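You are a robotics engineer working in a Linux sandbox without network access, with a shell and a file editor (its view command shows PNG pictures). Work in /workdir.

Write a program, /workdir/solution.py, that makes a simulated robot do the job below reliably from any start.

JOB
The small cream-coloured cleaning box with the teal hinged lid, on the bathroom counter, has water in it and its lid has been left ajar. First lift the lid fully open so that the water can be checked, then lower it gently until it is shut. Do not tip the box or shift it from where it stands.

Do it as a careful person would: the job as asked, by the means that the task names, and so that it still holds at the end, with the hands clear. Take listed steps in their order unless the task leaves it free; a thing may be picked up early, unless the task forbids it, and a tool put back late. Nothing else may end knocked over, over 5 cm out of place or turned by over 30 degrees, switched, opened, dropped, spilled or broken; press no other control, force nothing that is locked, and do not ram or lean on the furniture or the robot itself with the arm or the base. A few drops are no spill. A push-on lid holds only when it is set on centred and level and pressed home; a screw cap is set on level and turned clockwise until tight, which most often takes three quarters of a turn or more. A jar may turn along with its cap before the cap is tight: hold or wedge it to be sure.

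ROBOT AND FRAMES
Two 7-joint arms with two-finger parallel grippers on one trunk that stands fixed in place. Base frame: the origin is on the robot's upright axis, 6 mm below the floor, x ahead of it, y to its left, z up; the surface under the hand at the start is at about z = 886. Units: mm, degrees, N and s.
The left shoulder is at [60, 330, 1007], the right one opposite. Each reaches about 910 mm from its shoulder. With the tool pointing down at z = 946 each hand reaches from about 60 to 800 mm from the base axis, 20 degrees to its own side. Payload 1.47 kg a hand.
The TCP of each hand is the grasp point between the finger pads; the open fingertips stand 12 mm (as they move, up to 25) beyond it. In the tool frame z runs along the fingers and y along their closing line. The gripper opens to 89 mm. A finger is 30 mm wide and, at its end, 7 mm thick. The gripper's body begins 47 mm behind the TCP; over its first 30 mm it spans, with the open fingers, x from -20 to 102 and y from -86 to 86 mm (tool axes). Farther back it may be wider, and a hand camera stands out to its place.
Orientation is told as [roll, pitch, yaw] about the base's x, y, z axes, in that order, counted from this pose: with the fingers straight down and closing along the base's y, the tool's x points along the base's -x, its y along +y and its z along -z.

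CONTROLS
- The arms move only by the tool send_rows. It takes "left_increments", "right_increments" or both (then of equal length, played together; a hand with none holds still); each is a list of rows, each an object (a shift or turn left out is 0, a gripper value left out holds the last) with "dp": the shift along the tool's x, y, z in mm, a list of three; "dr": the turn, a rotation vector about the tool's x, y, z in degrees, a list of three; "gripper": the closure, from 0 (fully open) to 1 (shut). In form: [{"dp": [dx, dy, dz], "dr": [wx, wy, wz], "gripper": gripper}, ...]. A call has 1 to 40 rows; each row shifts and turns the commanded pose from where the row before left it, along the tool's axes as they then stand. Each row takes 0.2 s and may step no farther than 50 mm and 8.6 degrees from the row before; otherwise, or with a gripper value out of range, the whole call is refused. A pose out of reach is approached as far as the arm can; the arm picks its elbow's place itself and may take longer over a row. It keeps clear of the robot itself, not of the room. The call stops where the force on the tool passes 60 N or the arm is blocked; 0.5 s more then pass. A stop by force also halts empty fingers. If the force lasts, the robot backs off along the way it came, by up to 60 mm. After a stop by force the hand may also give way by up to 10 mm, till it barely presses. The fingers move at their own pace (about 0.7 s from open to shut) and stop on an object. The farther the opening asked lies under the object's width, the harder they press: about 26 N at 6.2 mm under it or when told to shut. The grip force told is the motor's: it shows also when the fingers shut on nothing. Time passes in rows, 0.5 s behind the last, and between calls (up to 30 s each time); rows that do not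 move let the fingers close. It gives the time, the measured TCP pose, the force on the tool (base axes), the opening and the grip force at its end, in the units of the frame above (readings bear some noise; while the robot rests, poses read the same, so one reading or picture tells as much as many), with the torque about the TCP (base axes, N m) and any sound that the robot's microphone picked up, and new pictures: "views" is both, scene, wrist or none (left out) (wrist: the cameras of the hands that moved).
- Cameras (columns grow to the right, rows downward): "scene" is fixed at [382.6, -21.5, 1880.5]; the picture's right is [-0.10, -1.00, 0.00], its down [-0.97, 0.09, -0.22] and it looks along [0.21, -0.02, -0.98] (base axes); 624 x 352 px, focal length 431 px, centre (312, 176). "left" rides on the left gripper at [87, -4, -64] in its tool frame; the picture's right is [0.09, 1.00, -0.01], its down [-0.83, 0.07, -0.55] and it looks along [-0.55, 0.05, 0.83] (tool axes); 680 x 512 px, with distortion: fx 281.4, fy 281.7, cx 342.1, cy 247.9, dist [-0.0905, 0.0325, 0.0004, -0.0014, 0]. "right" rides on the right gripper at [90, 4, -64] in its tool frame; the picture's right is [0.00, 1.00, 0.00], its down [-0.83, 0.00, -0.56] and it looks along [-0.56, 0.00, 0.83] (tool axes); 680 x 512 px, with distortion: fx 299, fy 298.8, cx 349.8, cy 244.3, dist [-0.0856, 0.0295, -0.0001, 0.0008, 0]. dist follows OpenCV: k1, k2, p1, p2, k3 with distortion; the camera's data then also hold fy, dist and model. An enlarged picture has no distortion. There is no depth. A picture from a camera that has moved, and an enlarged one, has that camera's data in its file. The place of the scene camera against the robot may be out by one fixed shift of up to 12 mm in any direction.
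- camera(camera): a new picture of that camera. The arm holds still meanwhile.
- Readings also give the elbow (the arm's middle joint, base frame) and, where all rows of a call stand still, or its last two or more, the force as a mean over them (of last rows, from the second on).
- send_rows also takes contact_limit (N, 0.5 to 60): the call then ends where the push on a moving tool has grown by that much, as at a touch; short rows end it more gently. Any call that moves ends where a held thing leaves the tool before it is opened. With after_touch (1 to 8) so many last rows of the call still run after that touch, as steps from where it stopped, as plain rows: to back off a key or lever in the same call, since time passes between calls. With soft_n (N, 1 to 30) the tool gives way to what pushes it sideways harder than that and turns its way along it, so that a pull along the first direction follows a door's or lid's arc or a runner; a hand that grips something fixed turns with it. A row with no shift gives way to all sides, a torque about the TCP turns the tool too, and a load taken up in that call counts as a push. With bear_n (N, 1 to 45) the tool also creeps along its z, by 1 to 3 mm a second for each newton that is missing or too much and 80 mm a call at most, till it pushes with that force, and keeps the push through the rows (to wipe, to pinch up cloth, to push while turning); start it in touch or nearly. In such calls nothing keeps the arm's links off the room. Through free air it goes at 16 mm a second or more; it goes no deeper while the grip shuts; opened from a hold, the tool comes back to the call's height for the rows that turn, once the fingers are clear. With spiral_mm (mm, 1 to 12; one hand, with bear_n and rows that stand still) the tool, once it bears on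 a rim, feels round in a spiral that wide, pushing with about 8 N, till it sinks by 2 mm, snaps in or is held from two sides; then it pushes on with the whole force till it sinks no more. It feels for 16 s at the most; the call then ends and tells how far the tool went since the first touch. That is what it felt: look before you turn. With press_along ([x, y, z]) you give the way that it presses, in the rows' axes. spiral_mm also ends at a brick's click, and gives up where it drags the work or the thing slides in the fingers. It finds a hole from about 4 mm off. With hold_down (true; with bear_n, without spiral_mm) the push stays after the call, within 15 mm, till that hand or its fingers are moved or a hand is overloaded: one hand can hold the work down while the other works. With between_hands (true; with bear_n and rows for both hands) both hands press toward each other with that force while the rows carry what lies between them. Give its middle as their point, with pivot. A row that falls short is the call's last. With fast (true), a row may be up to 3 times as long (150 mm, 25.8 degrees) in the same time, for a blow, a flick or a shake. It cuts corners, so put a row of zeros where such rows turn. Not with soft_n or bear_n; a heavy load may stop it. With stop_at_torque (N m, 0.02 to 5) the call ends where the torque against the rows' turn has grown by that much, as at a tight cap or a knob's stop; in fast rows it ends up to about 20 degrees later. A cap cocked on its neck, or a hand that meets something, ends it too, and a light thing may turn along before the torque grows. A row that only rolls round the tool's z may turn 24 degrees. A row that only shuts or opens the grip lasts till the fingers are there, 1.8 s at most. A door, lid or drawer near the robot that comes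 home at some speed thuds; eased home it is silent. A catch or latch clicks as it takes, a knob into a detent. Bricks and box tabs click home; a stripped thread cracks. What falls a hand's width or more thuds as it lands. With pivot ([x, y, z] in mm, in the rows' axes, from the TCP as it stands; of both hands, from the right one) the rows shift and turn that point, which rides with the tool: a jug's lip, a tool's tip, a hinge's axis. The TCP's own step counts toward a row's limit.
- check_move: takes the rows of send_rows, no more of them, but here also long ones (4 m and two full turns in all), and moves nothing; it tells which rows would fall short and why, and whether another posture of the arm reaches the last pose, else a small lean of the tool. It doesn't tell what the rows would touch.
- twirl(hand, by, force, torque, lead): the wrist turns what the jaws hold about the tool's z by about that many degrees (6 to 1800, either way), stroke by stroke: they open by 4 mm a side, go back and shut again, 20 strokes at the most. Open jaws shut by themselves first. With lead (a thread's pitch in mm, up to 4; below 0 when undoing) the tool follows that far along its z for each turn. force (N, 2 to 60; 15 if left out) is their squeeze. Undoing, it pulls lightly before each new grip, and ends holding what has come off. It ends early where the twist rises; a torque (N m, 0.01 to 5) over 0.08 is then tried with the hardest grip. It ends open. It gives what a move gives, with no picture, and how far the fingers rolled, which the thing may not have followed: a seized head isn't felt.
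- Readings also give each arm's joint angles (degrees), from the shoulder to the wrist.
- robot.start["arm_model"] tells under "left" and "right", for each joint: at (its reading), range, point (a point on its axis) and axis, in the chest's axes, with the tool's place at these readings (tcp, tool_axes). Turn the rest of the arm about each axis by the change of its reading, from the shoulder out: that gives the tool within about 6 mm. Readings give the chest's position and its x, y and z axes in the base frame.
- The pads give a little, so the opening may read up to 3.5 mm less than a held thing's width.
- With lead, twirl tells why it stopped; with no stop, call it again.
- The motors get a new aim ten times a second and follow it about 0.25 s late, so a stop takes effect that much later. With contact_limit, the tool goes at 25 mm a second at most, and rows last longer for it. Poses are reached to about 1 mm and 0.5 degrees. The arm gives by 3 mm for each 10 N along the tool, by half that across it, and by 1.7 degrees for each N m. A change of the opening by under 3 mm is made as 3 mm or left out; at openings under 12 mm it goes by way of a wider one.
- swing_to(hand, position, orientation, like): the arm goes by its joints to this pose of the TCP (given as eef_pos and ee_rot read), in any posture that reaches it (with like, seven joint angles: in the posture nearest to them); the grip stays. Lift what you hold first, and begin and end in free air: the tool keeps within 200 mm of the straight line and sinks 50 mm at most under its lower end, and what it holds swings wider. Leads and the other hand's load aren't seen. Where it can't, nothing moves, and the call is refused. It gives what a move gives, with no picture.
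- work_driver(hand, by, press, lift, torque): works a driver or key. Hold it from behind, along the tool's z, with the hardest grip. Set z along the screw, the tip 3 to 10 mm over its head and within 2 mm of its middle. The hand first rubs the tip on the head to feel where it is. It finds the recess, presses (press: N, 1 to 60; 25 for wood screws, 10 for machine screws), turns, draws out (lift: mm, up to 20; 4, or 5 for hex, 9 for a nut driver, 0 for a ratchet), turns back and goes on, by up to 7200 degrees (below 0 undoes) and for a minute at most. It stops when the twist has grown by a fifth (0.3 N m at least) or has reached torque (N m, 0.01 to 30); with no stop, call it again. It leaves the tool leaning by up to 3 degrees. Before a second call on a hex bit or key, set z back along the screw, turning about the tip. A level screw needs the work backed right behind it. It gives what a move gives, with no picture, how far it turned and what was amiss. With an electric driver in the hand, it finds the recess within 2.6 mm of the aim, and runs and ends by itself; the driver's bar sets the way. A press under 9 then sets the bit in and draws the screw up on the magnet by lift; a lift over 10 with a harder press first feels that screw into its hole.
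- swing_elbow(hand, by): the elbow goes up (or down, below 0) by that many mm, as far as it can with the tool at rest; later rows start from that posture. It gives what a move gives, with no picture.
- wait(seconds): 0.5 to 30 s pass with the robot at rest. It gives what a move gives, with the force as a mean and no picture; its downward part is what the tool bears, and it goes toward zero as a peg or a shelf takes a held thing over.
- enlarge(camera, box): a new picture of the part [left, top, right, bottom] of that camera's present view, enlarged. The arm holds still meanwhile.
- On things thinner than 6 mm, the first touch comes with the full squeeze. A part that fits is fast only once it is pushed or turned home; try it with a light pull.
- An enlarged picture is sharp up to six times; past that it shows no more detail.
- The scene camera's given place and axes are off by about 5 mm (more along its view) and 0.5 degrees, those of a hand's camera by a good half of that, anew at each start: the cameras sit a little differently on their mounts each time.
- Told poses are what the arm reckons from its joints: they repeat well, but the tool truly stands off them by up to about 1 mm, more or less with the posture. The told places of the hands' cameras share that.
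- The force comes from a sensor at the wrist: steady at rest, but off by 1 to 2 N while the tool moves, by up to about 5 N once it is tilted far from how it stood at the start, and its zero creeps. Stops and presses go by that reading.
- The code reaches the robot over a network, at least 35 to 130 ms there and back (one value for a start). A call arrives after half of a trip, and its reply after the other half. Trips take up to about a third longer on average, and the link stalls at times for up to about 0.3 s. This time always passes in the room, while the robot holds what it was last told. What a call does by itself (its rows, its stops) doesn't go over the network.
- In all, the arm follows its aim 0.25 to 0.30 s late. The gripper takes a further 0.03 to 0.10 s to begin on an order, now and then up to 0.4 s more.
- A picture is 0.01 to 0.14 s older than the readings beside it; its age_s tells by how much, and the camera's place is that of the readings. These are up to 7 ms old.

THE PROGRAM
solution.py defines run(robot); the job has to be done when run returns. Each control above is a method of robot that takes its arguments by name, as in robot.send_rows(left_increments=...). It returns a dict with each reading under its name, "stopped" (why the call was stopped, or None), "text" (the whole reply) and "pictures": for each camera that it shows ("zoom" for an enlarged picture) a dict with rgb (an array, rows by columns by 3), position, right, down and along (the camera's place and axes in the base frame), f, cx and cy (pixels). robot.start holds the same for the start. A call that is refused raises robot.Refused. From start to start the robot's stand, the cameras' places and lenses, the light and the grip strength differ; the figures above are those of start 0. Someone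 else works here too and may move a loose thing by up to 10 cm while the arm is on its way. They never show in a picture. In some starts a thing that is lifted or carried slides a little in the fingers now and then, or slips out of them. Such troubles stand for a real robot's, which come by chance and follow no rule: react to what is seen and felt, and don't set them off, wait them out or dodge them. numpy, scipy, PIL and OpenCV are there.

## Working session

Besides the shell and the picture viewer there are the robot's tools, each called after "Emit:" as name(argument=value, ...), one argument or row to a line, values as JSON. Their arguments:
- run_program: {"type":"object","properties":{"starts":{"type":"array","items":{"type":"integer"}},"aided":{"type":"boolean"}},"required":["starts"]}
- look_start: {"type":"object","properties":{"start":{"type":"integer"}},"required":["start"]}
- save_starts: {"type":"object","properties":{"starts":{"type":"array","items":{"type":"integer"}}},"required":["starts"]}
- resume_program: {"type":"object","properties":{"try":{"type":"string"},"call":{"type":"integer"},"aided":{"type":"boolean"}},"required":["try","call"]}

Start 0 reads:
clock: 0.0
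left_eef_pos: [372.3, 122.2, 1237.3]
left_ee_rot: [0.0, 0.0, 0.0]
left_ft_force: [0.0, 0.0, 0.0]
left_ft_torque: [0.0, 0.0, 0.0]
left_width: 88.8
left_gripper_force: 0.1
left_joint angles: [45.6, -10.8, -9.7, 82.6, -1.9, 108.1, -144.5]
left_elbow: [62.9, 339.0, 1305.1]
right_eef_pos: [354.1, -167.1, 1237.6]
right_ee_rot: [0.0, 0.0, 0.0]
right_ft_force: [0.0, 0.0, 0.0]
right_ft_torque: [0.0, 0.0, 0.0]
right_width: 88.8
right_gripper_force: 0.0
right_joint angles: [68.0, -21.0, -26.5, 89.1, -9.8, 109.6, -140.3]
right_elbow: [58.9, -395.0, 1297.1]
chest position: [0.2, -0.1, 1007.1]
chest axes: [[1.0, 0.0, 0.0], [0.0, 1.0, 0.0], [0.0, 0.0, 1.0]]
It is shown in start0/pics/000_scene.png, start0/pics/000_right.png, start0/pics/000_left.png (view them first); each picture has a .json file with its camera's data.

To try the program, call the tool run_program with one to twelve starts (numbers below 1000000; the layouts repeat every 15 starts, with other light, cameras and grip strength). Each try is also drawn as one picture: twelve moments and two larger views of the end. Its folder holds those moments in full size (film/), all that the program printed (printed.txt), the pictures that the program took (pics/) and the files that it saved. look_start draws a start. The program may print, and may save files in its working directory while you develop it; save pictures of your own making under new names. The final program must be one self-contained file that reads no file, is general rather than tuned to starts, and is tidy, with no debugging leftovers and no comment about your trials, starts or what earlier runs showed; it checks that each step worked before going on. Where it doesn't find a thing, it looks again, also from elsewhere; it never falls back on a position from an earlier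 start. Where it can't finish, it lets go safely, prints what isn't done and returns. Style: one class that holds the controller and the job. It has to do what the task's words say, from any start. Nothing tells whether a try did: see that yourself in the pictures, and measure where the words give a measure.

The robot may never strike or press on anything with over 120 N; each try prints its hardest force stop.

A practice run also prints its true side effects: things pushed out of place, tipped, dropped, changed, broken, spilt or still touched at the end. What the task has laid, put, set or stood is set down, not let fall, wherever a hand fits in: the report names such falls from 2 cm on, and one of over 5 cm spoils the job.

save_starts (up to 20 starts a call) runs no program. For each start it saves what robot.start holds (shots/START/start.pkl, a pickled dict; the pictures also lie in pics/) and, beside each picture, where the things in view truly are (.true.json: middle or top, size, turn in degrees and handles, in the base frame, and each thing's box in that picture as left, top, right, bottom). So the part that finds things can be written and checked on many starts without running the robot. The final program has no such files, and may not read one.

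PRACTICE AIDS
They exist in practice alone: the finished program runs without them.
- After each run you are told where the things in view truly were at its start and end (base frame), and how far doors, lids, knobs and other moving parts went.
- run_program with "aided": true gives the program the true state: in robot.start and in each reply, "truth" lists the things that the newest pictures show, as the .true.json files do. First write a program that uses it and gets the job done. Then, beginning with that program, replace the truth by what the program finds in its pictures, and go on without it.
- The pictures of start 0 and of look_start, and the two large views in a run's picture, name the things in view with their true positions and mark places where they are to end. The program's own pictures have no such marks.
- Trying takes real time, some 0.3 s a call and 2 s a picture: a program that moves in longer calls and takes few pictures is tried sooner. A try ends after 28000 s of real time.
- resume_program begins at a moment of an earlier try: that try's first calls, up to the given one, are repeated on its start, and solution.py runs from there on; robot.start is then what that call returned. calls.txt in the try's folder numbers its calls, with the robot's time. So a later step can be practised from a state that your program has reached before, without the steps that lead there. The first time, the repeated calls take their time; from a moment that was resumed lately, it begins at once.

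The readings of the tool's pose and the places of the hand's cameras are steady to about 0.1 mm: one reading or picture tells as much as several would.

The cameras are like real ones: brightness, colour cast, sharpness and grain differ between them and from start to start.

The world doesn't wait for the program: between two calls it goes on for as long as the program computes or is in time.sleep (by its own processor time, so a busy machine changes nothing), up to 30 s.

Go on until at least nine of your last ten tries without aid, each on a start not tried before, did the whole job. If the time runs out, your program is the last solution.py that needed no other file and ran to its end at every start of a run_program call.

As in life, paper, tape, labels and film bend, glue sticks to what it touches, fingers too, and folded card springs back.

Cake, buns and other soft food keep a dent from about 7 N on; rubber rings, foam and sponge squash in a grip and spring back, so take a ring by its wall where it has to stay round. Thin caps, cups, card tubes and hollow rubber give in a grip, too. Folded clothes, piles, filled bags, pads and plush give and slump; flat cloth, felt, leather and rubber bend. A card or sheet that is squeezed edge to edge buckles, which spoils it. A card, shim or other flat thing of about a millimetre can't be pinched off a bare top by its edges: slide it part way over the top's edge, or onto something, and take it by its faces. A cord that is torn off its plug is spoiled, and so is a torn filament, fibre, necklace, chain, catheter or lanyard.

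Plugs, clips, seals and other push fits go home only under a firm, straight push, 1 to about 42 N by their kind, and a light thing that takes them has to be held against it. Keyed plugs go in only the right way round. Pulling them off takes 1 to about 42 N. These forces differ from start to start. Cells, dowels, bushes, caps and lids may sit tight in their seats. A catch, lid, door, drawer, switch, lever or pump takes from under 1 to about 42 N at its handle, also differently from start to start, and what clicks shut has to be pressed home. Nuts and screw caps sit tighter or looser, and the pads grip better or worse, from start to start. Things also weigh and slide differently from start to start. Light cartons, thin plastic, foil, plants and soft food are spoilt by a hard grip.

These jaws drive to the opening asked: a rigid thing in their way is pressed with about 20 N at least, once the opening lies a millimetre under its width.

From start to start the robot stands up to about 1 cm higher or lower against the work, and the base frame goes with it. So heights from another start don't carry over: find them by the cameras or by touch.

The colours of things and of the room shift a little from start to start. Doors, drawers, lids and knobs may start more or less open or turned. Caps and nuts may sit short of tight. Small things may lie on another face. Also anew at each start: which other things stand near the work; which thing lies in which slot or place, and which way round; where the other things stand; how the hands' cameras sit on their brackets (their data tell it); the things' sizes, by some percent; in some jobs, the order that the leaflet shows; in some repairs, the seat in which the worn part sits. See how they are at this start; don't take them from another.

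```bash
cd /workdir; ls -laR . | head -50; cat start0/pics/*.json; nproc; python3 -V
```

```text
.:
total 16
drwxr-xr-x  4 agent agent 4096 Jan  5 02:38 .
drwxr-xr-x 22 root  root  4096 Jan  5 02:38 ..
drwxr-xr-x  2 agent agent 4096 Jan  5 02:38 pics
drwxr-xr-x  3 agent agent 4096 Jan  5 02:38 start0

./pics:
total 8
drwxr-xr-x 2 agent agent 4096 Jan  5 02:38 .
drwxr-xr-x 4 agent agent 4096 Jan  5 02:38 ..

./start0:
total 12
drwxr-xr-x 3 agent agent 4096 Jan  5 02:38 .
drwxr-xr-x 4 agent agent 4096 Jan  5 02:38 ..
drwxr-xr-x 2 agent agent 4096 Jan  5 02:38 pics

./start0/pics:
total 1304
drwxr-xr-x 2 agent agent   4096 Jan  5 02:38 .
drwxr-xr-x 3 agent agent   4096 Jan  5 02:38 ..
-rw-r--r-- 1 agent agent    275 Jan  1  1970 000_left.json
-rw-r--r-- 1 agent agent 527185 Jan  1  1970 000_left.png
-rw-r--r-- 1 agent agent    275 Jan  1  1970 000_right.json
-rw-r--r-- 1 agent agent 429887 Jan  1  1970 000_right.png
-rw-r--r-- 1 agent agent    197 Jan  1  1970 000_scene.json
-rw-r--r-- 1 agent agent 354467 Jan  1  1970 000_scene.png
{"position": [286.0, 118.3, 1300.8], "right": [-0.0868, 0.9962, 0.0062], "down": [0.8298, 0.0688, 0.5538], "along": [0.5513, 0.0532, -0.8326], "f": 281.4, "cx": 342.1, "cy": 247.9, "fy": 281.7, "dist": [-0.0905, 0.0325, 0.0004, -0.0014, 0], "model": "radial", "age_s": 0.042}{"position": [264.1, -163.7, 1299.7], "right": [0.0038, 1.0, -0.0012], "down": [0.8259, -0.0025, 0.5638], "along": [0.5638, -0.0031, -0.8259], "f": 299.0, "cx": 349.8, "cy": 244.3, "fy": 298.8, "dist": [-0.0856, 0.0295, -0.0001, 0.0008, 0], "model": "radial", "age_s": 0.051}{"position": [382.6, -21.5, 1880.5], "right": [-0.0955, -0.9954, 0.0], "down": [-0.9721, 0.0933, -0.2152], "along": [0.2142, -0.0206, -0.9766], "f": 431.2, "cx": 312.0, "cy": 176.0, "age_s": 0.042}2
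Python 3.13.15
```

View /workdir/start0/pics/000_scene.png

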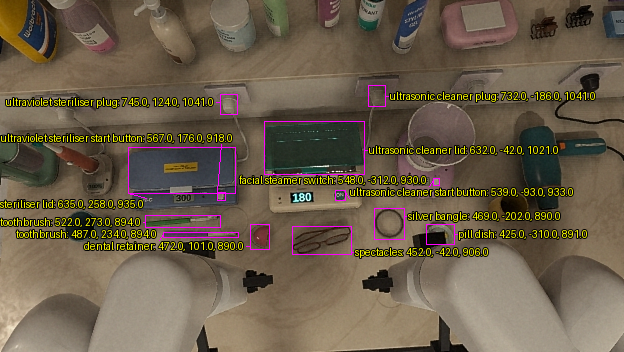

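View /workdir/start0/pics/000_right.png

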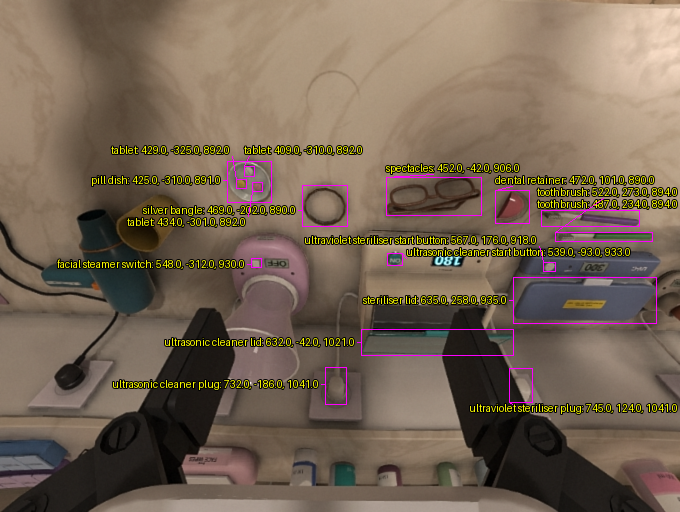

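View /workdir/start0/pics/000_left.png

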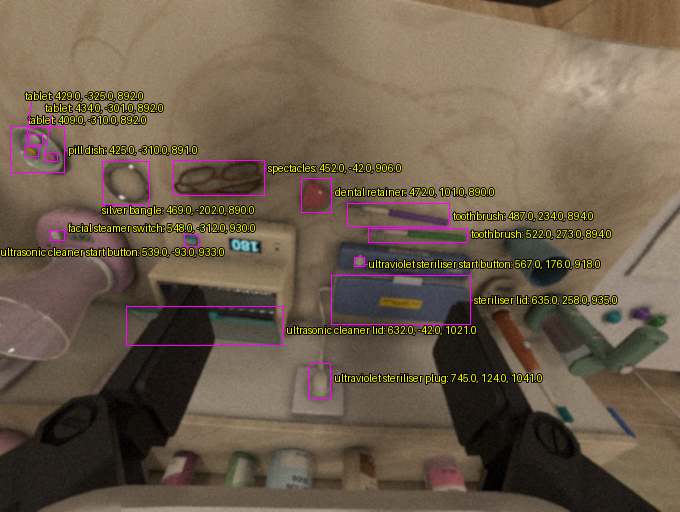

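Emit:
save_starts(
  starts=[0,1,2,3,4,5,6,7,8,9,10,11,12,13,14,15,16,17,18,19],
)

```text
shots/0: start.pkl, pics/000_scene.true.json, pics/000_right.true.json, pics/000_left.true.json
shots/1: start.pkl, pics/000_scene.true.json, pics/000_right.true.json, pics/000_left.true.json
shots/2: start.pkl, pics/000_scene.true.json, pics/000_right.true.json, pics/000_left.true.json
shots/3: start.pkl, pics/000_scene.true.json, pics/000_right.true.json, pics/000_left.true.json
shots/4: start.pkl, pics/000_scene.true.json, pics/000_right.true.json, pics/000_left.true.json
shots/5: start.pkl, pics/000_scene.true.json, pics/000_right.true.json, pics/000_left.true.json
shots/6: start.pkl, pics/000_scene.true.json, pics/000_right.true.json, pics/000_left.true.json
shots/7: start.pkl, pics/000_scene.true.json, pics/000_right.true.json, pics/000_left.true.json
shots/8: start.pkl, pics/000_scene.true.json, pics/000_right.true.json, pics/000_left.true.json
shots/9: start.pkl, pics/000_scene.true.json, pics/000_right.true.json, pics/000_left.true.json
shots/10: start.pkl, pics/000_scene.true.json, pics/000_right.true.json, pics/000_left.true.json
shots/11: start.pkl, pics/000_scene.true.json, pics/000_right.true.json, pics/000_left.true.json
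shots/12: start.pkl, pics/000_scene.true.json, pics/000_right.true.json, pics/000_left.true.json
shots/13: start.pkl, pics/000_scene.true.json, pics/000_right.true.json, pics/000_left.true.json
shots/14: start.pkl, pics/000_scene.true.json, pics/000_right.true.json, pics/000_left.true.json
shots/15: start.pkl, pics/000_scene.true.json, pics/000_right.true.json, pics/000_left.true.json
shots/16: start.pkl, pics/000_scene.true.json, pics/000_right.true.json, pics/000_left.true.json
shots/17: start.pkl, pics/000_scene.true.json, pics/000_right.true.json, pics/000_left.true.json
shots/18: start.pkl, pics/000_scene.true.json, pics/000_right.true.json, pics/000_left.true.json
shots/19: start.pkl, pics/000_scene.true.json, pics/000_right.true.json, pics/000_left.true.json
```

```bash
cd /workdir; ls -R shots | head -40; cat shots/0/pics/*scene*.true.json
```

```text
shots:
0
1
10
11
12
13
14
15
16
17
18
19
2
3
4
5
6
7
8
9

shots/0:
pics
start.pkl

shots/0/pics:
000_left.json
000_left.png
000_left.true.json
000_right.json
000_right.png
000_right.true.json
000_scene.json
000_scene.png
000_scene.true.json

shots/1:
pics
start.pkl
{"time_s": 0.0, "things": [{"name": "ultrasonic cleaner lid", "centre": [632.0, -42.0, 1021.0], "handles": [[570.0, -39.0, 1050.0]], "moves": "turns", "axis": [0.04, 1.0, 0.0], "pivot": [690.0, -44.0, 997.0], "now": 25.0, "shut_open": [0.0, 98.0], "box": [264, 121, 364, 174]}, {"name": "dental retainer", "centre": [472.0, 101.0, 890.0], "size": [62.0, 45.0, 11.0], "yaw": -13.0, "tilt": 0, "foot_top_z": [885.0, 896.0], "box": [250, 224, 269, 249]}, {"name": "ultrasonic cleaner start button", "centre": [539.0, -93.0, 933.0], "handles": [[539.0, -93.0, 935.0]], "moves": "slides", "axis": [0.0, 0.0, -1.0], "now": -0.0, "shut_open": [0.0, 3.0], "box": [335,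 190, 345, 200]}, {"name": "spectacles", "centre": [452.0, -42.0, 906.0], "size": [138.0, 50.0, 41.0], "yaw": -79.0, "tilt": 0, "foot_top_z": [886.0, 927.0], "box": [292, 226, 351, 254]}, {"name": "silver bangle", "centre": [469.0, -202.0, 890.0], "size": [73.0, 74.0, 11.0], "yaw": -6.0, "tilt": 0, "foot_top_z": [884.0, 895.0], "box": [374, 208, 404, 239]}, {"name": "tablet", "centre": [409.0, -310.0, 892.0], "size": [13.0, 13.0, 6.0], "yaw": -151.0, "tilt": 0, "foot_top_z": [889.0, 894.0]}, {"name": "ultraviolet steriliser start button", "centre": [567.0, 176.0, 918.0], "handles": [[567.0, 176.0, 920.0]], "moves": "slides", "axis": [0.0, 0.0, -1.0], "now": -0.0, "shut_open": [0.0, 3.0], "box": [217, 192, 225, 200]}, {"name": "tablet", "centre": [434.0, -301.0, 892.0], "size": [13.0, 13.0, 6.0], "yaw": -43.0, "tilt": 0, "foot_top_z": [889.0, 894.0]}, {"name": "pill dish", "centre": [425.0, -310.0, 891.0], "size": [63.0, 63.0, 11.0], "yaw": -43.0, "tilt": 0, "foot_top_z": [886.0, 897.0], "box": [426, 224, 454, 244]}, {"name": "toothbrush", "centre": [487.0, 234.0, 894.0], "size": [173.0, 11.0, 16.0], "yaw": -95.0, "tilt": 0, "foot_top_z": [886.0, 902.0], "box": [163, 232, 238, 237]}, {"name": "tablet", "centre": [429.0, -325.0, 892.0], "size": [13.0, 13.0, 6.0], "yaw": 65.0, "tilt": 0, "foot_top_z": [889.0, 894.0]}, {"name": "facial steamer switch", "centre": [548.0, -312.0, 930.0], "handles": [[548.0, -312.0, 932.0]], "moves": "slides", "axis": [-0.04, -1.0, 0.0], "now": 0.0, "shut_open": [0.0, 12.0], "box": [433, 178, 439, 185]}, {"name": "toothbrush", "centre": [522.0, 273.0, 894.0], "size": [173.0, 11.0, 16.0], "yaw": -90.0, "tilt": 0, "foot_top_z": [886.0, 902.0], "box": [145, 215, 220, 227]}, {"name": "ultraviolet steriliser plug", "centre": [745.0, 124.0, 1041.0],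 "size": [35.0, 35.0, 51.0], "yaw": -92.0, "tilt": 90, "foot_top_z": [1023.0, 1058.0], "box": [220, 94, 237, 114]}, {"name": "ultrasonic cleaner plug", "centre": [732.0, -186.0, 1041.0], "size": [35.0, 35.0, 51.0], "yaw": -92.0, "tilt": 90, "foot_top_z": [1023.0, 1058.0], "box": [368, 85, 385, 106]}, {"name": "steriliser lid", "centre": [635.0, 258.0, 935.0], "handles": [[583.0, 261.0, 936.0]], "moves": "turns", "axis": [0.04, 1.0, 0.0], "pivot": [682.0, 256.0, 938.0], "now": -0.0, "shut_open": [0.0, 100.0], "box": [128, 147, 235, 193]}]}
```

```bash
cd /workdir; cat > tr.py <<'E'
import json,pickle,sys,numpy as np
for s in range(20):
    d=pickle.load(open(f'shots/{s}/start.pkl','rb'))
    t=json.load(open(f'shots/{s}/pics/000_scene.true.json'))['things']
    T={x['name']:x for x in t}
    l=T['ultrasonic cleaner lid']
    print(s,{k:v for k,v in l.items() if k not in('name','moves')})
    print('    btn',T.get('ultrasonic cleaner start button',{}).get('centre'),'plug',T.get('ultrasonic cleaner plug',{}).get('centre'),'surf',T['spectacles']['foot_top_z'] if 'spectacles' in T else None, d['left_eef_pos'],d['right_eef_pos'])
d=pickle.load(open(f'shots/0/start.pkl','rb'))
for k,v in d.items():
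    if k!='pictures': print(k,v)
print({k:(v if k!='rgb' else v.shape) for k,v in d['pictures']['left'].items()})
E
python3 tr.py
python3 -c "
from PIL import Image
W=Image.new('RGB',(624*3,352*5))
for s in range(15):
    W.paste(Image.open(f'shots/{s}/pics/000_scene.png'),(624*(s%3),352*(s//3)))
W.save('m_scene.png')
"
```

```text
0 {'centre': [632.0, -42.0, 1021.0], 'handles': [[570.0, -39.0, 1050.0]], 'axis': [0.04, 1.0, 0.0], 'pivot': [690.0, -44.0, 997.0], 'now': 25.0, 'shut_open': [0.0, 98.0], 'box': [264, 121, 364, 174]}
    btn [539.0, -93.0, 933.0] plug [732.0, -186.0, 1041.0] surf [886.0, 927.0] [372.3, 122.2, 1237.3] [354.1, -167.1, 1237.6]
1 {'centre': [659.0, 5.0, 1010.0], 'handles': [[597.0, 7.0, 1039.0]], 'axis': [0.04, 1.0, 0.0], 'pivot': [717.0, 3.0, 985.0], 'now': 25.0, 'shut_open': [0.0, 98.0], 'box': [213, 232, 311, 352]}
    btn [565.0, -46.0, 921.0] plug None surf [874.0, 915.0] [360.7, 150.9, 1226.1] [286.6, -142.6, 1318.4]
2 {'centre': [638.0, 61.0, 1020.0], 'handles': [[576.0, 59.0, 1049.0]], 'axis': [-0.02, 1.0, 0.0], 'pivot': [696.0, 62.0, 995.0], 'now': 25.0, 'shut_open': [0.0, 98.0], 'box': [276, 218, 407, 339]}
    btn [548.0, 4.0, 931.0] plug None surf [884.0, 926.0] [359.1, 156.3, 1236.4] [313.9, -65.2, 1236.7]
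3 {'centre': [707.0, -11.0, 1024.0], 'handles': [[645.0, -12.0, 1053.0]], 'axis': [-0.02, 1.0, 0.0], 'pivot': [765.0, -10.0, 999.0], 'now': 25.0, 'shut_open': [0.0, 98.0], 'box': [347, 187, 418, 307]}
    btn [617.0, -67.0, 935.0] plug None surf [888.0, 929.0] [300.8, 111.6, 1279.3] [357.7, -158.7, 1240.0]
4 {'centre': [657.0, 44.0, 1007.0], 'handles': [[595.0, 46.0, 1036.0]], 'axis': [0.03, 1.0, 0.0], 'pivot': [715.0, 42.0, 982.0], 'now': 25.0, 'shut_open': [0.0, 98.0], 'box': [249, 252, 353, 320]}
    btn [564.0, -8.0, 918.0] plug [759.0, -99.0, 1026.0] surf [871.0, 913.0] [292.1, 131.6, 1312.6] [374.0, -116.0, 1223.3]
5 {'centre': [646.0, -60.0, 1022.0], 'handles': [[584.0, -55.0, 1051.0]], 'axis': [0.08, 1.0, 0.0], 'pivot': [703.0, -65.0, 997.0], 'now': 25.0, 'shut_open': [0.0, 98.0], 'box': [266, 228, 368, 295]}
    btn [550.0, -108.0, 933.0] plug [740.0, -208.0, 1041.0] surf [886.0, 928.0] [312.7, 70.3, 1291.4] [345.6, -184.4, 1238.2]
6 {'centre': [703.0, 89.0, 1021.0], 'handles': [[641.0, 83.0, 1050.0]], 'axis': [-0.09, 1.0, 0.0], 'pivot': [760.0, 94.0, 997.0], 'now': 25.0, 'shut_open': [0.0, 98.0], 'box': [247, 215, 340, 293]}
    btn None plug None surf [886.0, 927.0] [330.2, 210.5, 1274.6] [309.0, -85.0, 1268.7]
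7 {'centre': [698.0, 135.0, 1008.0], 'handles': [[636.0, 128.0, 1037.0]], 'axis': [-0.1, 0.99, 0.0], 'pivot': [755.0, 140.0, 984.0], 'now': 25.0, 'shut_open': [0.0, 98.0], 'box': [206, 149, 322, 240]}
    btn [613.0, 70.0, 920.0] plug None surf [873.0, 914.0] [330.0, 210.7, 1255.3] [383.0, -85.7, 1224.3]
8 {'centre': [666.0, 71.0, 1009.0], 'handles': [[604.0, 64.0, 1038.0]], 'axis': [-0.11, 0.99, 0.0], 'pivot': [723.0, 78.0, 985.0], 'now': 25.0, 'shut_open': [0.0, 98.0], 'box': [220, 222, 326, 328]}
    btn [581.0, 6.0, 921.0] plug None surf [874.0, 915.0] [346.5, 182.5, 1225.7] [301.7, -109.7, 1280.0]
9 {'centre': [632.0, 44.0, 1013.0], 'handles': [[570.0, 43.0, 1042.0]], 'axis': [-0.01, 1.0, 0.0], 'pivot': [690.0, 45.0, 988.0], 'now': 25.0, 'shut_open': [0.0, 98.0], 'box': [186, 209, 290, 348]}
    btn [541.0, -12.0, 924.0] plug [739.0, -94.0, 1032.0] surf [877.0, 919.0] [297.0, 120.8, 1271.0] [371.6, -123.7, 1229.3]
10 {'centre': [669.0, 79.0, 1011.0], 'handles': [[607.0, 74.0, 1040.0]], 'axis': [-0.07, 1.0, 0.0], 'pivot': [726.0, 83.0, 986.0], 'now': 25.0, 'shut_open': [0.0, 98.0], 'box': [165, 241, 270, 352]}
    btn None plug None surf None [278.8, 157.5, 1324.2] [304.3, -102.9, 1288.7]
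11 {'centre': [642.0, 129.0, 1015.0], 'handles': [[581.0, 121.0, 1044.0]], 'axis': [-0.12, 0.99, 0.0], 'pivot': [700.0, 135.0, 990.0], 'now': 25.0, 'shut_open': [0.0, 98.0], 'box': [206, 220, 317, 352]}
    btn [558.0, 63.0, 926.0] plug None surf [879.0, 921.0] [312.9, 235.1, 1292.6] [307.6, -86.5, 1257.2]
12 {'centre': [663.0, 80.0, 1021.0], 'handles': [[601.0, 76.0, 1050.0]], 'axis': [-0.07, 1.0, 0.0], 'pivot': [720.0, 84.0, 996.0], 'now': 25.0, 'shut_open': [0.0, 98.0], 'box': [291, 242, 413, 352]}
    btn None plug None surf None [287.0, 142.1, 1302.9] [300.6, -111.0, 1275.0]
13 {'centre': [659.0, 131.0, 1013.0], 'handles': [[597.0, 125.0, 1042.0]], 'axis': [-0.11, 0.99, 0.0], 'pivot': [716.0, 138.0, 988.0], 'now': 25.0, 'shut_open': [0.0, 98.0], 'box': [313, 242, 435, 344]}
    btn None plug None surf [877.0, 918.0] [320.0, 225.5, 1285.1] [313.1, -67.7, 1273.6]
14 {'centre': [649.0, 126.0, 1007.0], 'handles': [[588.0, 119.0, 1036.0]], 'axis': [-0.12, 0.99, 0.0], 'pivot': [706.0, 133.0, 982.0], 'now': 25.0, 'shut_open': [0.0, 98.0], 'box': [265, 235, 373, 323]}
    btn [565.0, 61.0, 918.0] plug None surf [871.0, 912.0] [338.2, 196.3, 1244.9] [306.3, -93.1, 1258.5]
15 {'centre': [632.0, -42.0, 1021.0], 'handles': [[570.0, -39.0, 1050.0]], 'axis': [0.04, 1.0, 0.0], 'pivot': [690.0, -44.0, 997.0], 'now': 25.0, 'shut_open': [0.0, 98.0], 'box': [250, 241, 348, 304]}
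    btn [539.0, -93.0, 933.0] plug None surf [886.0, 927.0] [360.1, 153.9, 1237.5] [274.8, -164.1, 1326.5]
16 {'centre': [659.0, 5.0, 1010.0], 'handles': [[597.0, 7.0, 1039.0]], 'axis': [0.04, 1.0, 0.0], 'pivot': [717.0, 3.0, 985.0], 'now': 25.0, 'shut_open': [0.0, 98.0], 'box': [208, 217, 332, 340]}
    btn [565.0, -46.0, 921.0] plug [759.0, -139.0, 1029.0] surf [874.0, 915.0] [362.1, 150.1, 1226.1] [360.9, -152.8, 1225.4]
17 {'centre': [638.0, 61.0, 1020.0], 'handles': [[576.0, 59.0, 1049.0]], 'axis': [-0.02, 1.0, 0.0], 'pivot': [696.0, 62.0, 995.0], 'now': 25.0, 'shut_open': [0.0, 98.0], 'box': [203, 227, 313, 352]}
    btn [548.0, 4.0, 931.0] plug [746.0, -77.0, 1039.0] surf [884.0, 926.0] [355.9, 163.6, 1236.6] [366.9, -137.2, 1236.5]
18 {'centre': [707.0, -10.0, 1024.0], 'handles': [[645.0, -12.0, 1053.0]], 'axis': [-0.02, 1.0, 0.0], 'pivot': [765.0, -9.0, 999.0], 'now': 25.0, 'shut_open': [0.0, 98.0], 'box': [208, 213, 307, 342]}
    btn [617.0, -67.0, 935.0] plug None surf [888.0, 929.0] [372.9, 119.2, 1240.2] [297.4, -119.5, 1294.6]
19 {'centre': [657.0, 44.0, 1007.0], 'handles': [[595.0, 46.0, 1036.0]], 'axis': [0.03, 1.0, 0.0], 'pivot': [715.0, 42.0, 982.0], 'now': 25.0, 'shut_open': [0.0, 98.0], 'box': [262, 242, 379, 316]}
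    btn [564.0, -8.0, 918.0] plug [759.0, -99.0, 1026.0] surf [871.0, 913.0] [337.9, 198.3, 1223.3] [377.0, -105.7, 1223.5]
stopped None
text clock: 0.0
left_eef_pos: [372.3, 122.2, 1237.3]
left_ee_rot: [0.0, 0.0, 0.0]
left_ft_force: [0.0, 0.0, 0.0]
left_ft_torque: [0.0, 0.0, 0.0]
left_width: 88.8
left_gripper_force: 0.1
left_joint angles: [45.6, -10.8, -9.7, 82.6, -1.9, 108.1, -144.5]
left_elbow: [62.9, 339.0, 1305.1]
right_eef_pos: [354.1, -167.1, 1237.6]
right_ee_rot: [0.0, 0.0, 0.0]
right_ft_force: [0.0, 0.0, 0.0]
right_ft_torque: [0.0, 0.0, 0.0]
right_width: 88.8
right_gripper_force: 0.0
right_joint angles: [68.0, -21.0, -26.5, 89.1, -9.8, 109.6, -140.3]
right_elbow: [58.9, -395.0, 1297.1]
chest position: [0.2, -0.1, 1007.1]
chest axes: [[1.0, 0.0, 0.0], [0.0, 1.0, 0.0], [0.0, 0.0, 1.0]]
clock 0.0
left_eef_pos [372.3, 122.2, 1237.3]
left_ee_rot [0.0, 0.0, 0.0]
left_ft_force [0.0, 0.0, 0.0]
left_ft_torque [0.0, 0.0, 0.0]
left_width 88.8
left_gripper_force 0.1
left_joint angles [45.6, -10.8, -9.7, 82.6, -1.9, 108.1, -144.5]
left_elbow [62.9, 339.0, 1305.1]
right_eef_pos [354.1, -167.1, 1237.6]
right_ee_rot [0.0, 0.0, 0.0]
right_ft_force [0.0, 0.0, 0.0]
right_ft_torque [0.0, 0.0, 0.0]
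right_width 88.8
right_gripper_force 0.0
right_joint angles [68.0, -21.0, -26.5, 89.1, -9.8, 109.6, -140.3]
right_elbow [58.9, -395.0, 1297.1]
chest position [0.2, -0.1, 1007.1]
chest axes [[1.0, 0.0, 0.0], [0.0, 1.0, 0.0], [0.0, 0.0, 1.0]]
arm_model {'left': {'at': [45.64, -10.84, -9.74, 82.63, -1.9, 108.06, -144.47], 'range': [[-175.0, 175.0], [-116.0, 118.0], [-175.0, 175.0], [-3.0, 181.0], [-175.0, 175.0], [-95.0, 178.0], [-175.0, 175.0]], 'point': [[60.0, 330.0, 0.0], [60.0, 330.0, 0.0], [21.5, 369.4, 287.8], [63.4, 339.3, 297.5], [310.6, 166.3, 477.2], [310.6, 166.3, 477.2], [372.4, 122.2, 380.2]], 'axis': [[0.0, 0.0, -1.0], [0.7149, 0.6992, 0.0], [0.1315, -0.1344, -0.9822], [0.5884, 0.8079, -0.0318], [-0.7744, 0.5518, -0.3097], [0.5804, 0.8144, -0.0003], [0.0004, 0.0001, 1.0]], 'slides': [False, False, False, False, False, False, False], 'tcp': [372.4, 122.2, 230.4], 'tool_axes': [[-1.0, -0.0009, 0.0004], [-0.0009, 1.0, -0.0001], [-0.0004, -0.0001, -1.0]]}, 'right': {'at': [67.98, -21.0, -26.49, 89.05, -9.77, 109.58, -140.3], 'range': [[-175.0, 175.0], [-116.0, 118.0], [-175.0, 175.0], [-3.0, 181.0], [-175.0, 175.0], [-95.0, 178.0], [-175.0, 175.0]], 'point': [[60.0, -330.0, 0.0], [60.0, -330.0, 0.0], [20.6, -427.3, 273.5], [58.8, -395.4, 290.4], [295.6, -215.8, 477.4], [295.6, -215.8, 477.4], [354.1, -167.2, 380.5]], 'axis': [[0.0, 0.0, 1.0], [-0.927, 0.375, 0.0], [-0.1344, -0.3322, 0.9336], [-0.6736, 0.7216, 0.1598], [0.7245, 0.6018, 0.3361], [-0.639, 0.7692, 0.0], [0.0008, 0.0007, -1.0]], 'slides': [False, False, False, False, False, False, False], 'tcp': [354.2, -167.1, 230.7], 'tool_axes': [[-1.0, -0.0004, -0.0008], [-0.0004, 1.0, 0.0007], [0.0008, 0.0007, -1.0]]}}
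{'position': array([ 286. ,  118.3, 1300.8]), 'right': array([-0.0868,  0.9962,  0.0062]), 'down': array([0.8298, 0.0688, 0.5538]), 'along': array([ 0.5513,  0.0532, -0.8326]), 'f': 281.4, 'cx': 342.1, 'cy': 247.9, 'fy': 281.7, 'dist': array([-0.0905,  0.0325,  0.0004, -0.0014,  0.    ]), 'model': 'radial', 'age_s': 0.042, 'rgb': (512, 680, 3)}
```

View /workdir/m_scene.png

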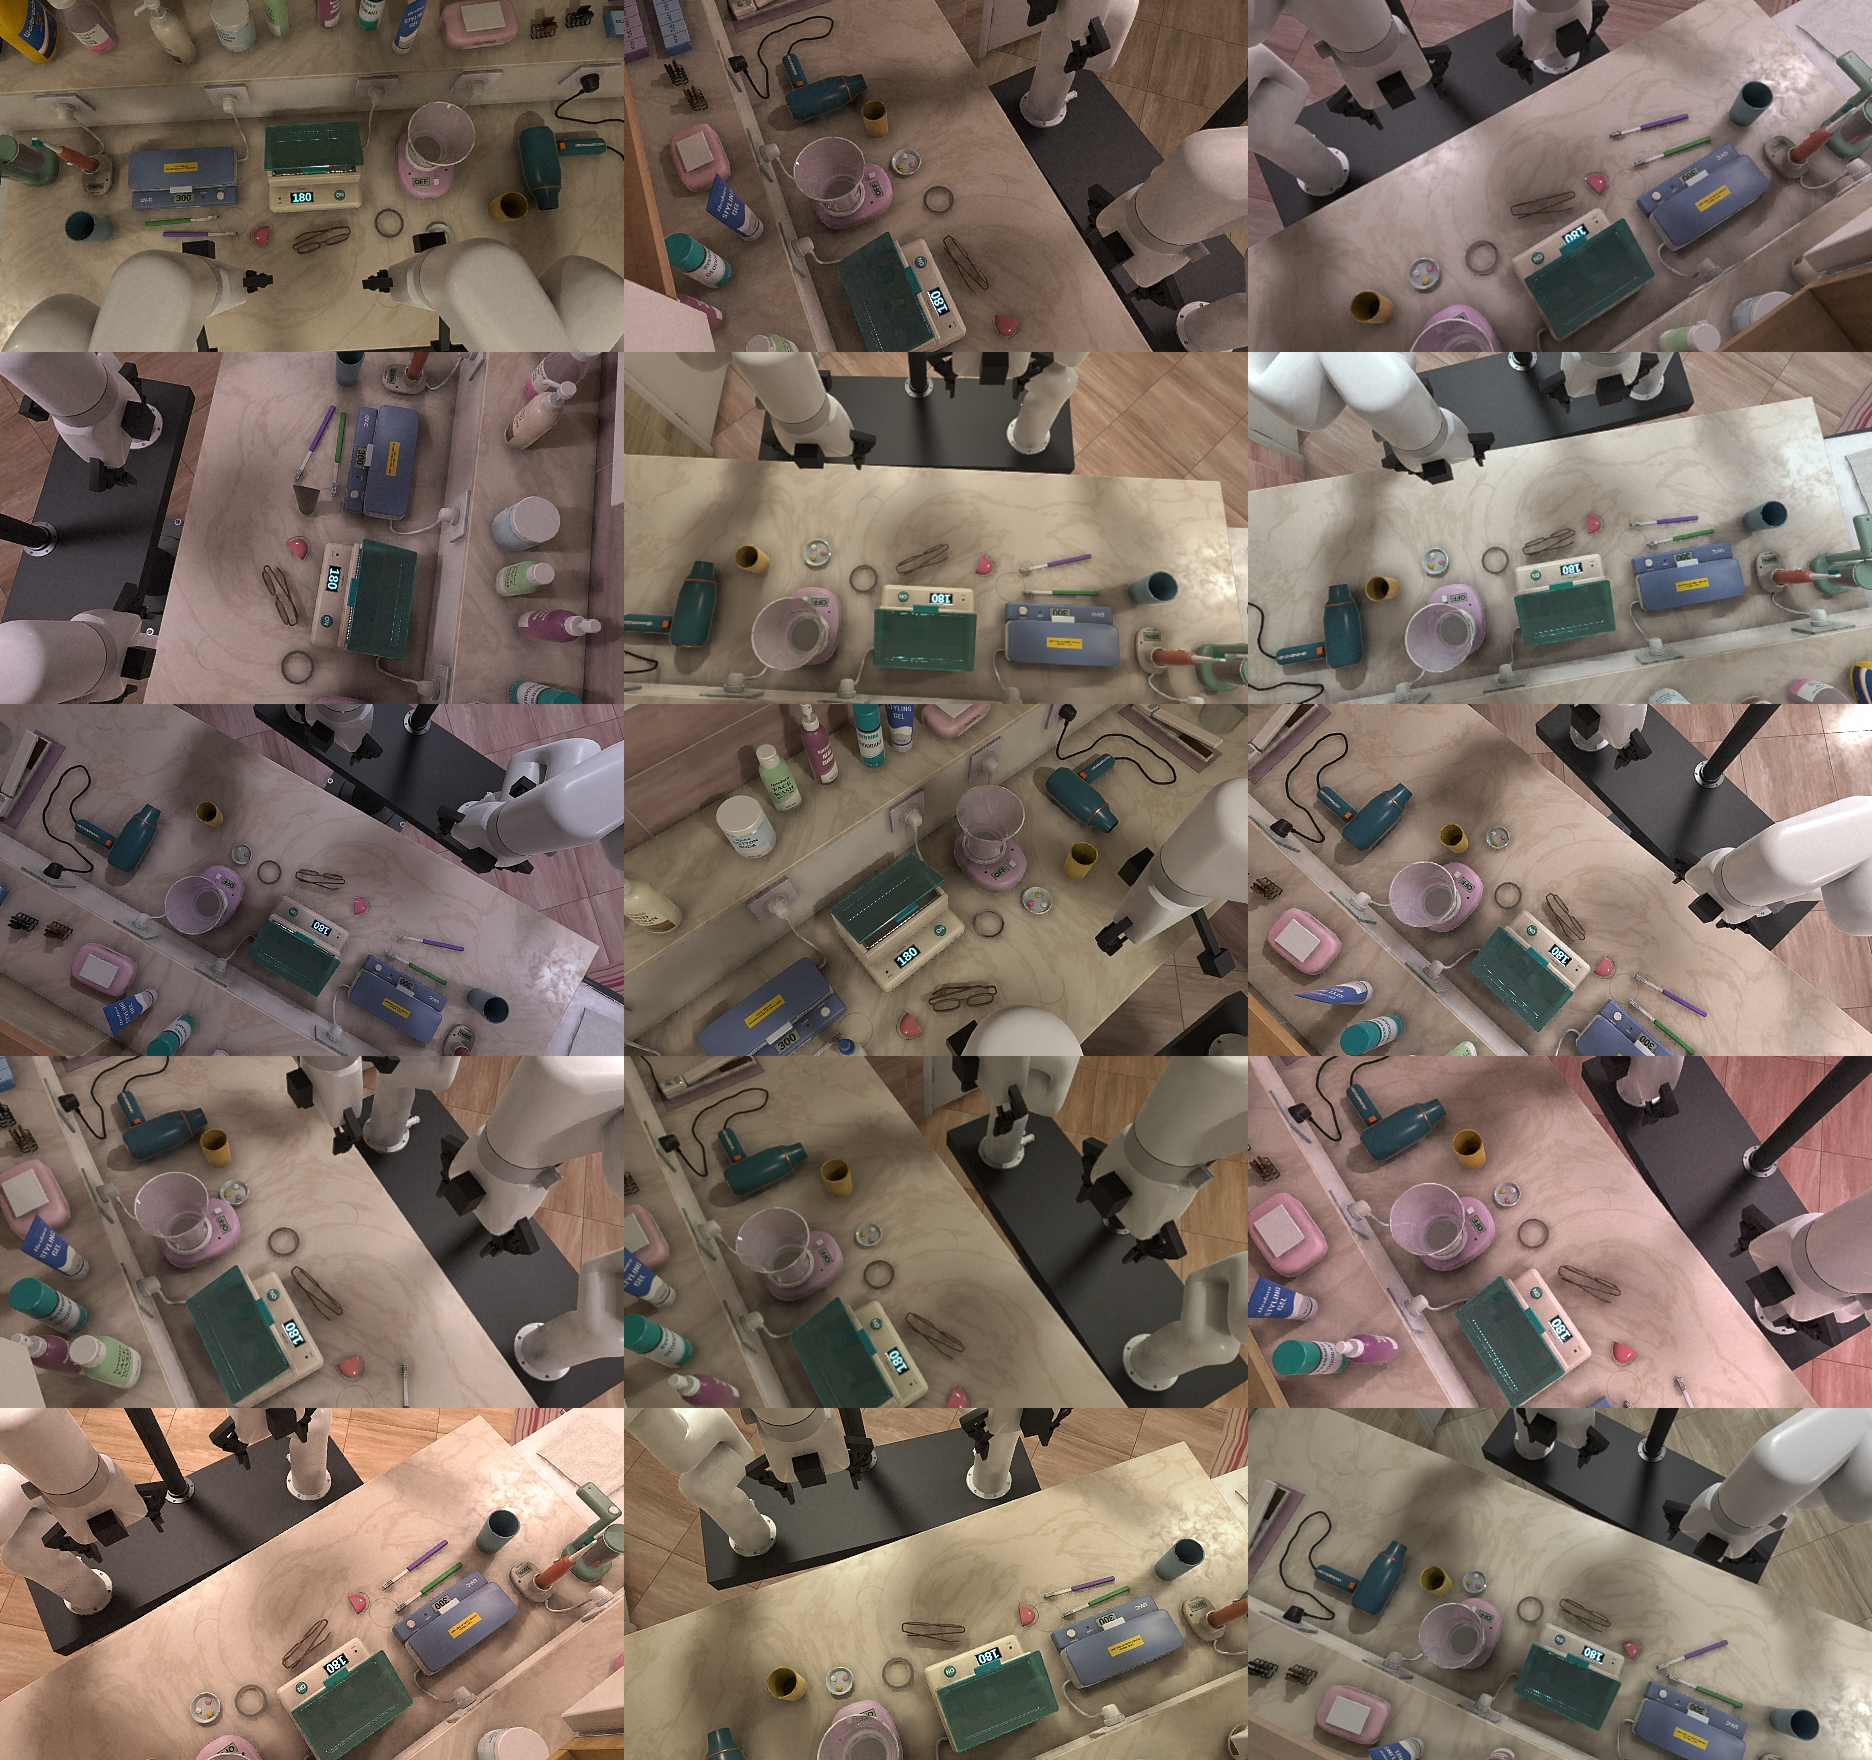

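```bash
cd /workdir; python3 -c "
from PIL import Image
W=Image.new('RGB',(680*3,512*4))
for i,s in enumerate([0,1,3,6,7,12]):
  for j,c in enumerate(['right','left']):
    k=i*2+j
    W.paste(Image.open(f'shots/{s}/pics/000_{c}.png').rotate(180),(680*(k%3),512*(k//3)))
W.save('m_wrist.png')
"
python3 -c "
import pickle
for s in range(20):
    d=pickle.load(open(f'shots/{s}/start.pkl','rb'))
    p=d['pictures']['scene']; print(s,p['position'],p['along'],p['f'],d['chest position'],d['left_ee_rot'],d['right_ee_rot'],d['left_joint angles'],d['right_joint angles'], d['arm_model']['left']['point'][0])
"
```

```text
0 [ 382.6  -21.5 1880.5] [ 0.2142 -0.0206 -0.9766] 431.2 [0.2, -0.1, 1007.1] [0.0, 0.0, 0.0] [0.0, 0.0, 0.0] [45.6, -10.8, -9.7, 82.6, -1.9, 108.1, -144.5] [68.0, -21.0, -26.5, 89.1, -9.8, 109.6, -140.3] [60.0, 330.0, 0.0]
1 [ 654.1  199.6 1859.5] [-0.1985 -0.3946 -0.8972] 483.6 [-0.1, -0.1, 1007.0] [-0.1, -0.1, -0.1] [0.0, 0.0, 0.0] [38.6, -16.8, -5.7, 90.4, -1.7, 106.2, -147.5] [45.9, -13.4, -4.4, 68.1, -1.2, 125.3, -139.1] [60.0, 330.0, 0.0]
2 [ 710.9  -50.7 1850.3] [-0.2912  0.1751 -0.9405] 483.6 [-0.1, -0.1, 1007.0] [0.0, -0.1, -0.2] [0.0, 0.0, -0.2] [70.5, -19.5, -28.3, 87.9, -9.7, 109.1, -139.7] [40.9, -12.4, 4.2, 84.4, 0.9, 107.9, -134.6] [60.0, 330.0, 0.0]
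3 [ 579.4  -81.1 1918.6] [-0.0381  0.1987 -0.9793] 483.6 [-0.1, -0.0, 1007.0] [-0.1, -0.1, 0.0] [0.0, 0.0, 0.0] [40.0, -14.7, 1.6, 78.2, 0.4, 116.4, -138.2] [68.1, -19.1, -26.8, 87.2, -9.0, 109.7, -140.4] [60.0, 330.0, 0.0]
4 [ 681.3   73.3 1868.4] [-0.2724 -0.0037 -0.9622] 415.7 [-0.1, -0.0, 1007.0] [0.0, -0.1, 0.0] [0.0, 0.0, 0.0] [39.9, -12.6, 0.5, 68.8, 0.1, 123.7, -139.6] [46.0, -11.4, -9.5, 85.9, -2.0, 105.4, -143.8] [60.0, 330.0, 0.0]
5 [ 587.6  -56.8 1892.7] [-0.13    0.0327 -0.991 ] 408.2 [0.0, 0.1, 1007.0] [0.0, 0.0, 0.0] [-0.1, 0.0, 0.0] [39.3, -5.4, 5.6, 66.2, 0.6, 119.1, -134.8] [69.9, -24.6, -27.2, 91.0, -11.8, 110.8, -139.3] [60.0, 330.0, 0.0]
6 [ 566.9   43.1 1919.3] [-0.0402 -0.0284 -0.9988] 370.3 [0.1, 0.1, 1007.0] [-0.1, -0.1, 0.0] [0.0, 0.0, 0.0] [69.5, -24.8, -26.7, 83.6, -12.3, 118.1, -141.0] [38.4, -11.6, 4.7, 77.4, 1.0, 114.2, -136.5] [60.0, 330.0, 0.0]
7 [ 334.5  266.6 1833.8] [ 0.3752 -0.2522 -0.892 ] 483.6 [0.1, -0.1, 1006.9] [0.1, 0.0, -0.1] [0.2, 0.0, -0.4] [63.8, -26.5, -23.3, 89.7, -11.3, 114.5, -142.1] [33.9, -6.3, 2.7, 80.7, 0.5, 105.6, -142.9] [60.0, 330.0, 0.0]
8 [ 589.1   96.1 1893.3] [-0.1251 -0.1378 -0.9825] 425.9 [0.0, -0.1, 1006.9] [0.0, 0.0, 0.0] [0.0, 0.0, -0.1] [53.5, -23.1, -17.3, 94.6, -7.0, 107.5, -144.6] [36.2, -14.1, 4.4, 77.4, 1.2, 116.7, -138.9] [60.0, 330.0, 0.0]
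9 [ 607.3  252.7 1831.7] [-0.1928 -0.3596 -0.913 ] 483.6 [0.1, -0.2, 1007.0] [0.0, 0.0, 0.1] [0.0, 0.0, -0.1] [42.8, -17.4, -0.9, 82.4, -0.3, 115.0, -138.1] [50.5, -12.2, -13.5, 85.3, -3.0, 106.5, -143.5] [60.0, 330.0, 0.0]
10 [ 614.5  298.8 1851.5] [-0.2063 -0.3936 -0.8959] 483.6 [0.2, -0.1, 1006.9] [0.0, 0.0, 0.0] [0.0, 0.0, -0.1] [45.8, -15.1, -4.9, 68.1, -1.6, 126.9, -139.9] [37.4, -11.5, 4.2, 73.1, 0.9, 118.4, -138.0] [60.0, 330.0, 0.0]
11 [ 586.   193.6 1883.5] [-0.1266 -0.2376 -0.9631] 483.6 [0.1, 0.1, 1006.8] [0.1, 0.1, -0.1] [0.1, 0.1, 0.1] [86.4, -31.0, -31.8, 79.9, -19.5, 125.6, -133.3] [38.3, -13.6, 4.6, 81.6, 1.3, 112.0, -136.8] [60.0, 330.0, 0.0]
12 [ 704.2  -12.7 1881.2] [-0.2975  0.1723 -0.939 ] 468.9 [-0.2, 0.1, 1006.9] [0.0, 0.0, -0.1] [0.0, 0.0, -0.1] [46.7, -16.3, -4.7, 74.3, -1.5, 121.9, -138.6] [40.3, -15.2, 1.4, 79.5, 0.4, 115.6, -138.1] [60.0, 330.0, 0.0]
13 [ 712.3    7.2 1859.8] [-0.3309  0.0889 -0.9395] 464.9 [-0.0, -0.0, 1007.0] [0.0, 0.0, 0.0] [-0.1, 0.0, 0.1] [58.5, -24.1, -20.9, 82.4, -9.7, 120.0, -145.6] [45.1, -7.9, 0.8, 72.7, 0.0, 115.2, -134.1] [60.0, 330.0, 0.0]
14 [ 646.7  106.7 1876.6] [-0.1933 -0.1145 -0.9744] 405.4 [0.2, 0.0, 1007.0] [0.1, 0.0, -0.1] [0.0, 0.0, 0.0] [61.5, -24.6, -22.2, 90.9, -9.8, 111.9, -142.7] [38.5, -14.4, 3.9, 82.1, 1.1, 112.3, -137.2] [60.0, 330.0, 0.0]
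15 [ 626.4   -4.3 1902.7] [-2.275e-01  7.000e-04 -9.738e-01] 412.2 [0.1, -0.1, 1006.8] [0.0, 0.0, -0.1] [0.0, 0.0, 0.1] [65.3, -18.1, -25.0, 87.3, -7.9, 108.9, -141.3] [48.6, -15.9, -6.9, 68.2, -2.3, 127.6, -139.6] [60.0, 330.0, 0.0]
16 [ 615.6   51.  1870. ] [-0.149  -0.1176 -0.9818] 483.6 [0.1, 0.1, 1007.0] [-0.1, -0.1, 0.1] [-0.1, 0.0, -0.1] [47.3, -16.9, -12.2, 90.2, -3.6, 106.2, -145.3] [67.7, -19.5, -26.4, 90.3, -9.0, 107.1, -139.9] [60.0, 330.0, 0.0]
17 [ 625.3  199.8 1856.3] [-0.1779 -0.3023 -0.9365] 483.6 [0.1, -0.0, 1006.8] [0.0, 0.0, 0.0] [0.0, 0.0, 0.0] [42.8, -17.8, -9.6, 89.1, -3.1, 108.4, -147.3] [60.9, -14.5, -21.9, 85.2, -5.6, 108.2, -142.1] [60.0, 330.0, 0.0]
18 [ 639.7  103.3 1910.4] [-0.1285 -0.2559 -0.9581] 483.6 [-0.1, -0.1, 1007.1] [0.0, -0.1, 0.0] [0.1, 0.0, 0.0] [49.8, -10.3, -12.9, 81.4, -2.4, 108.5, -143.7] [44.0, -13.6, -1.8, 73.8, -0.5, 119.7, -137.9] [60.0, 330.0, 0.0]
19 [ 674.1   24.7 1858.9] [-0.2241  0.     -0.9746] 476.7 [-0.2, 0.1, 1006.9] [-0.1, 0.0, -0.1] [0.1, 0.0, 0.0] [63.2, -27.9, -23.1, 97.0, -11.1, 108.6, -141.2] [41.3, -9.7, -5.1, 84.3, -0.8, 105.3, -144.0] [60.0, 330.0, 0.0]
```

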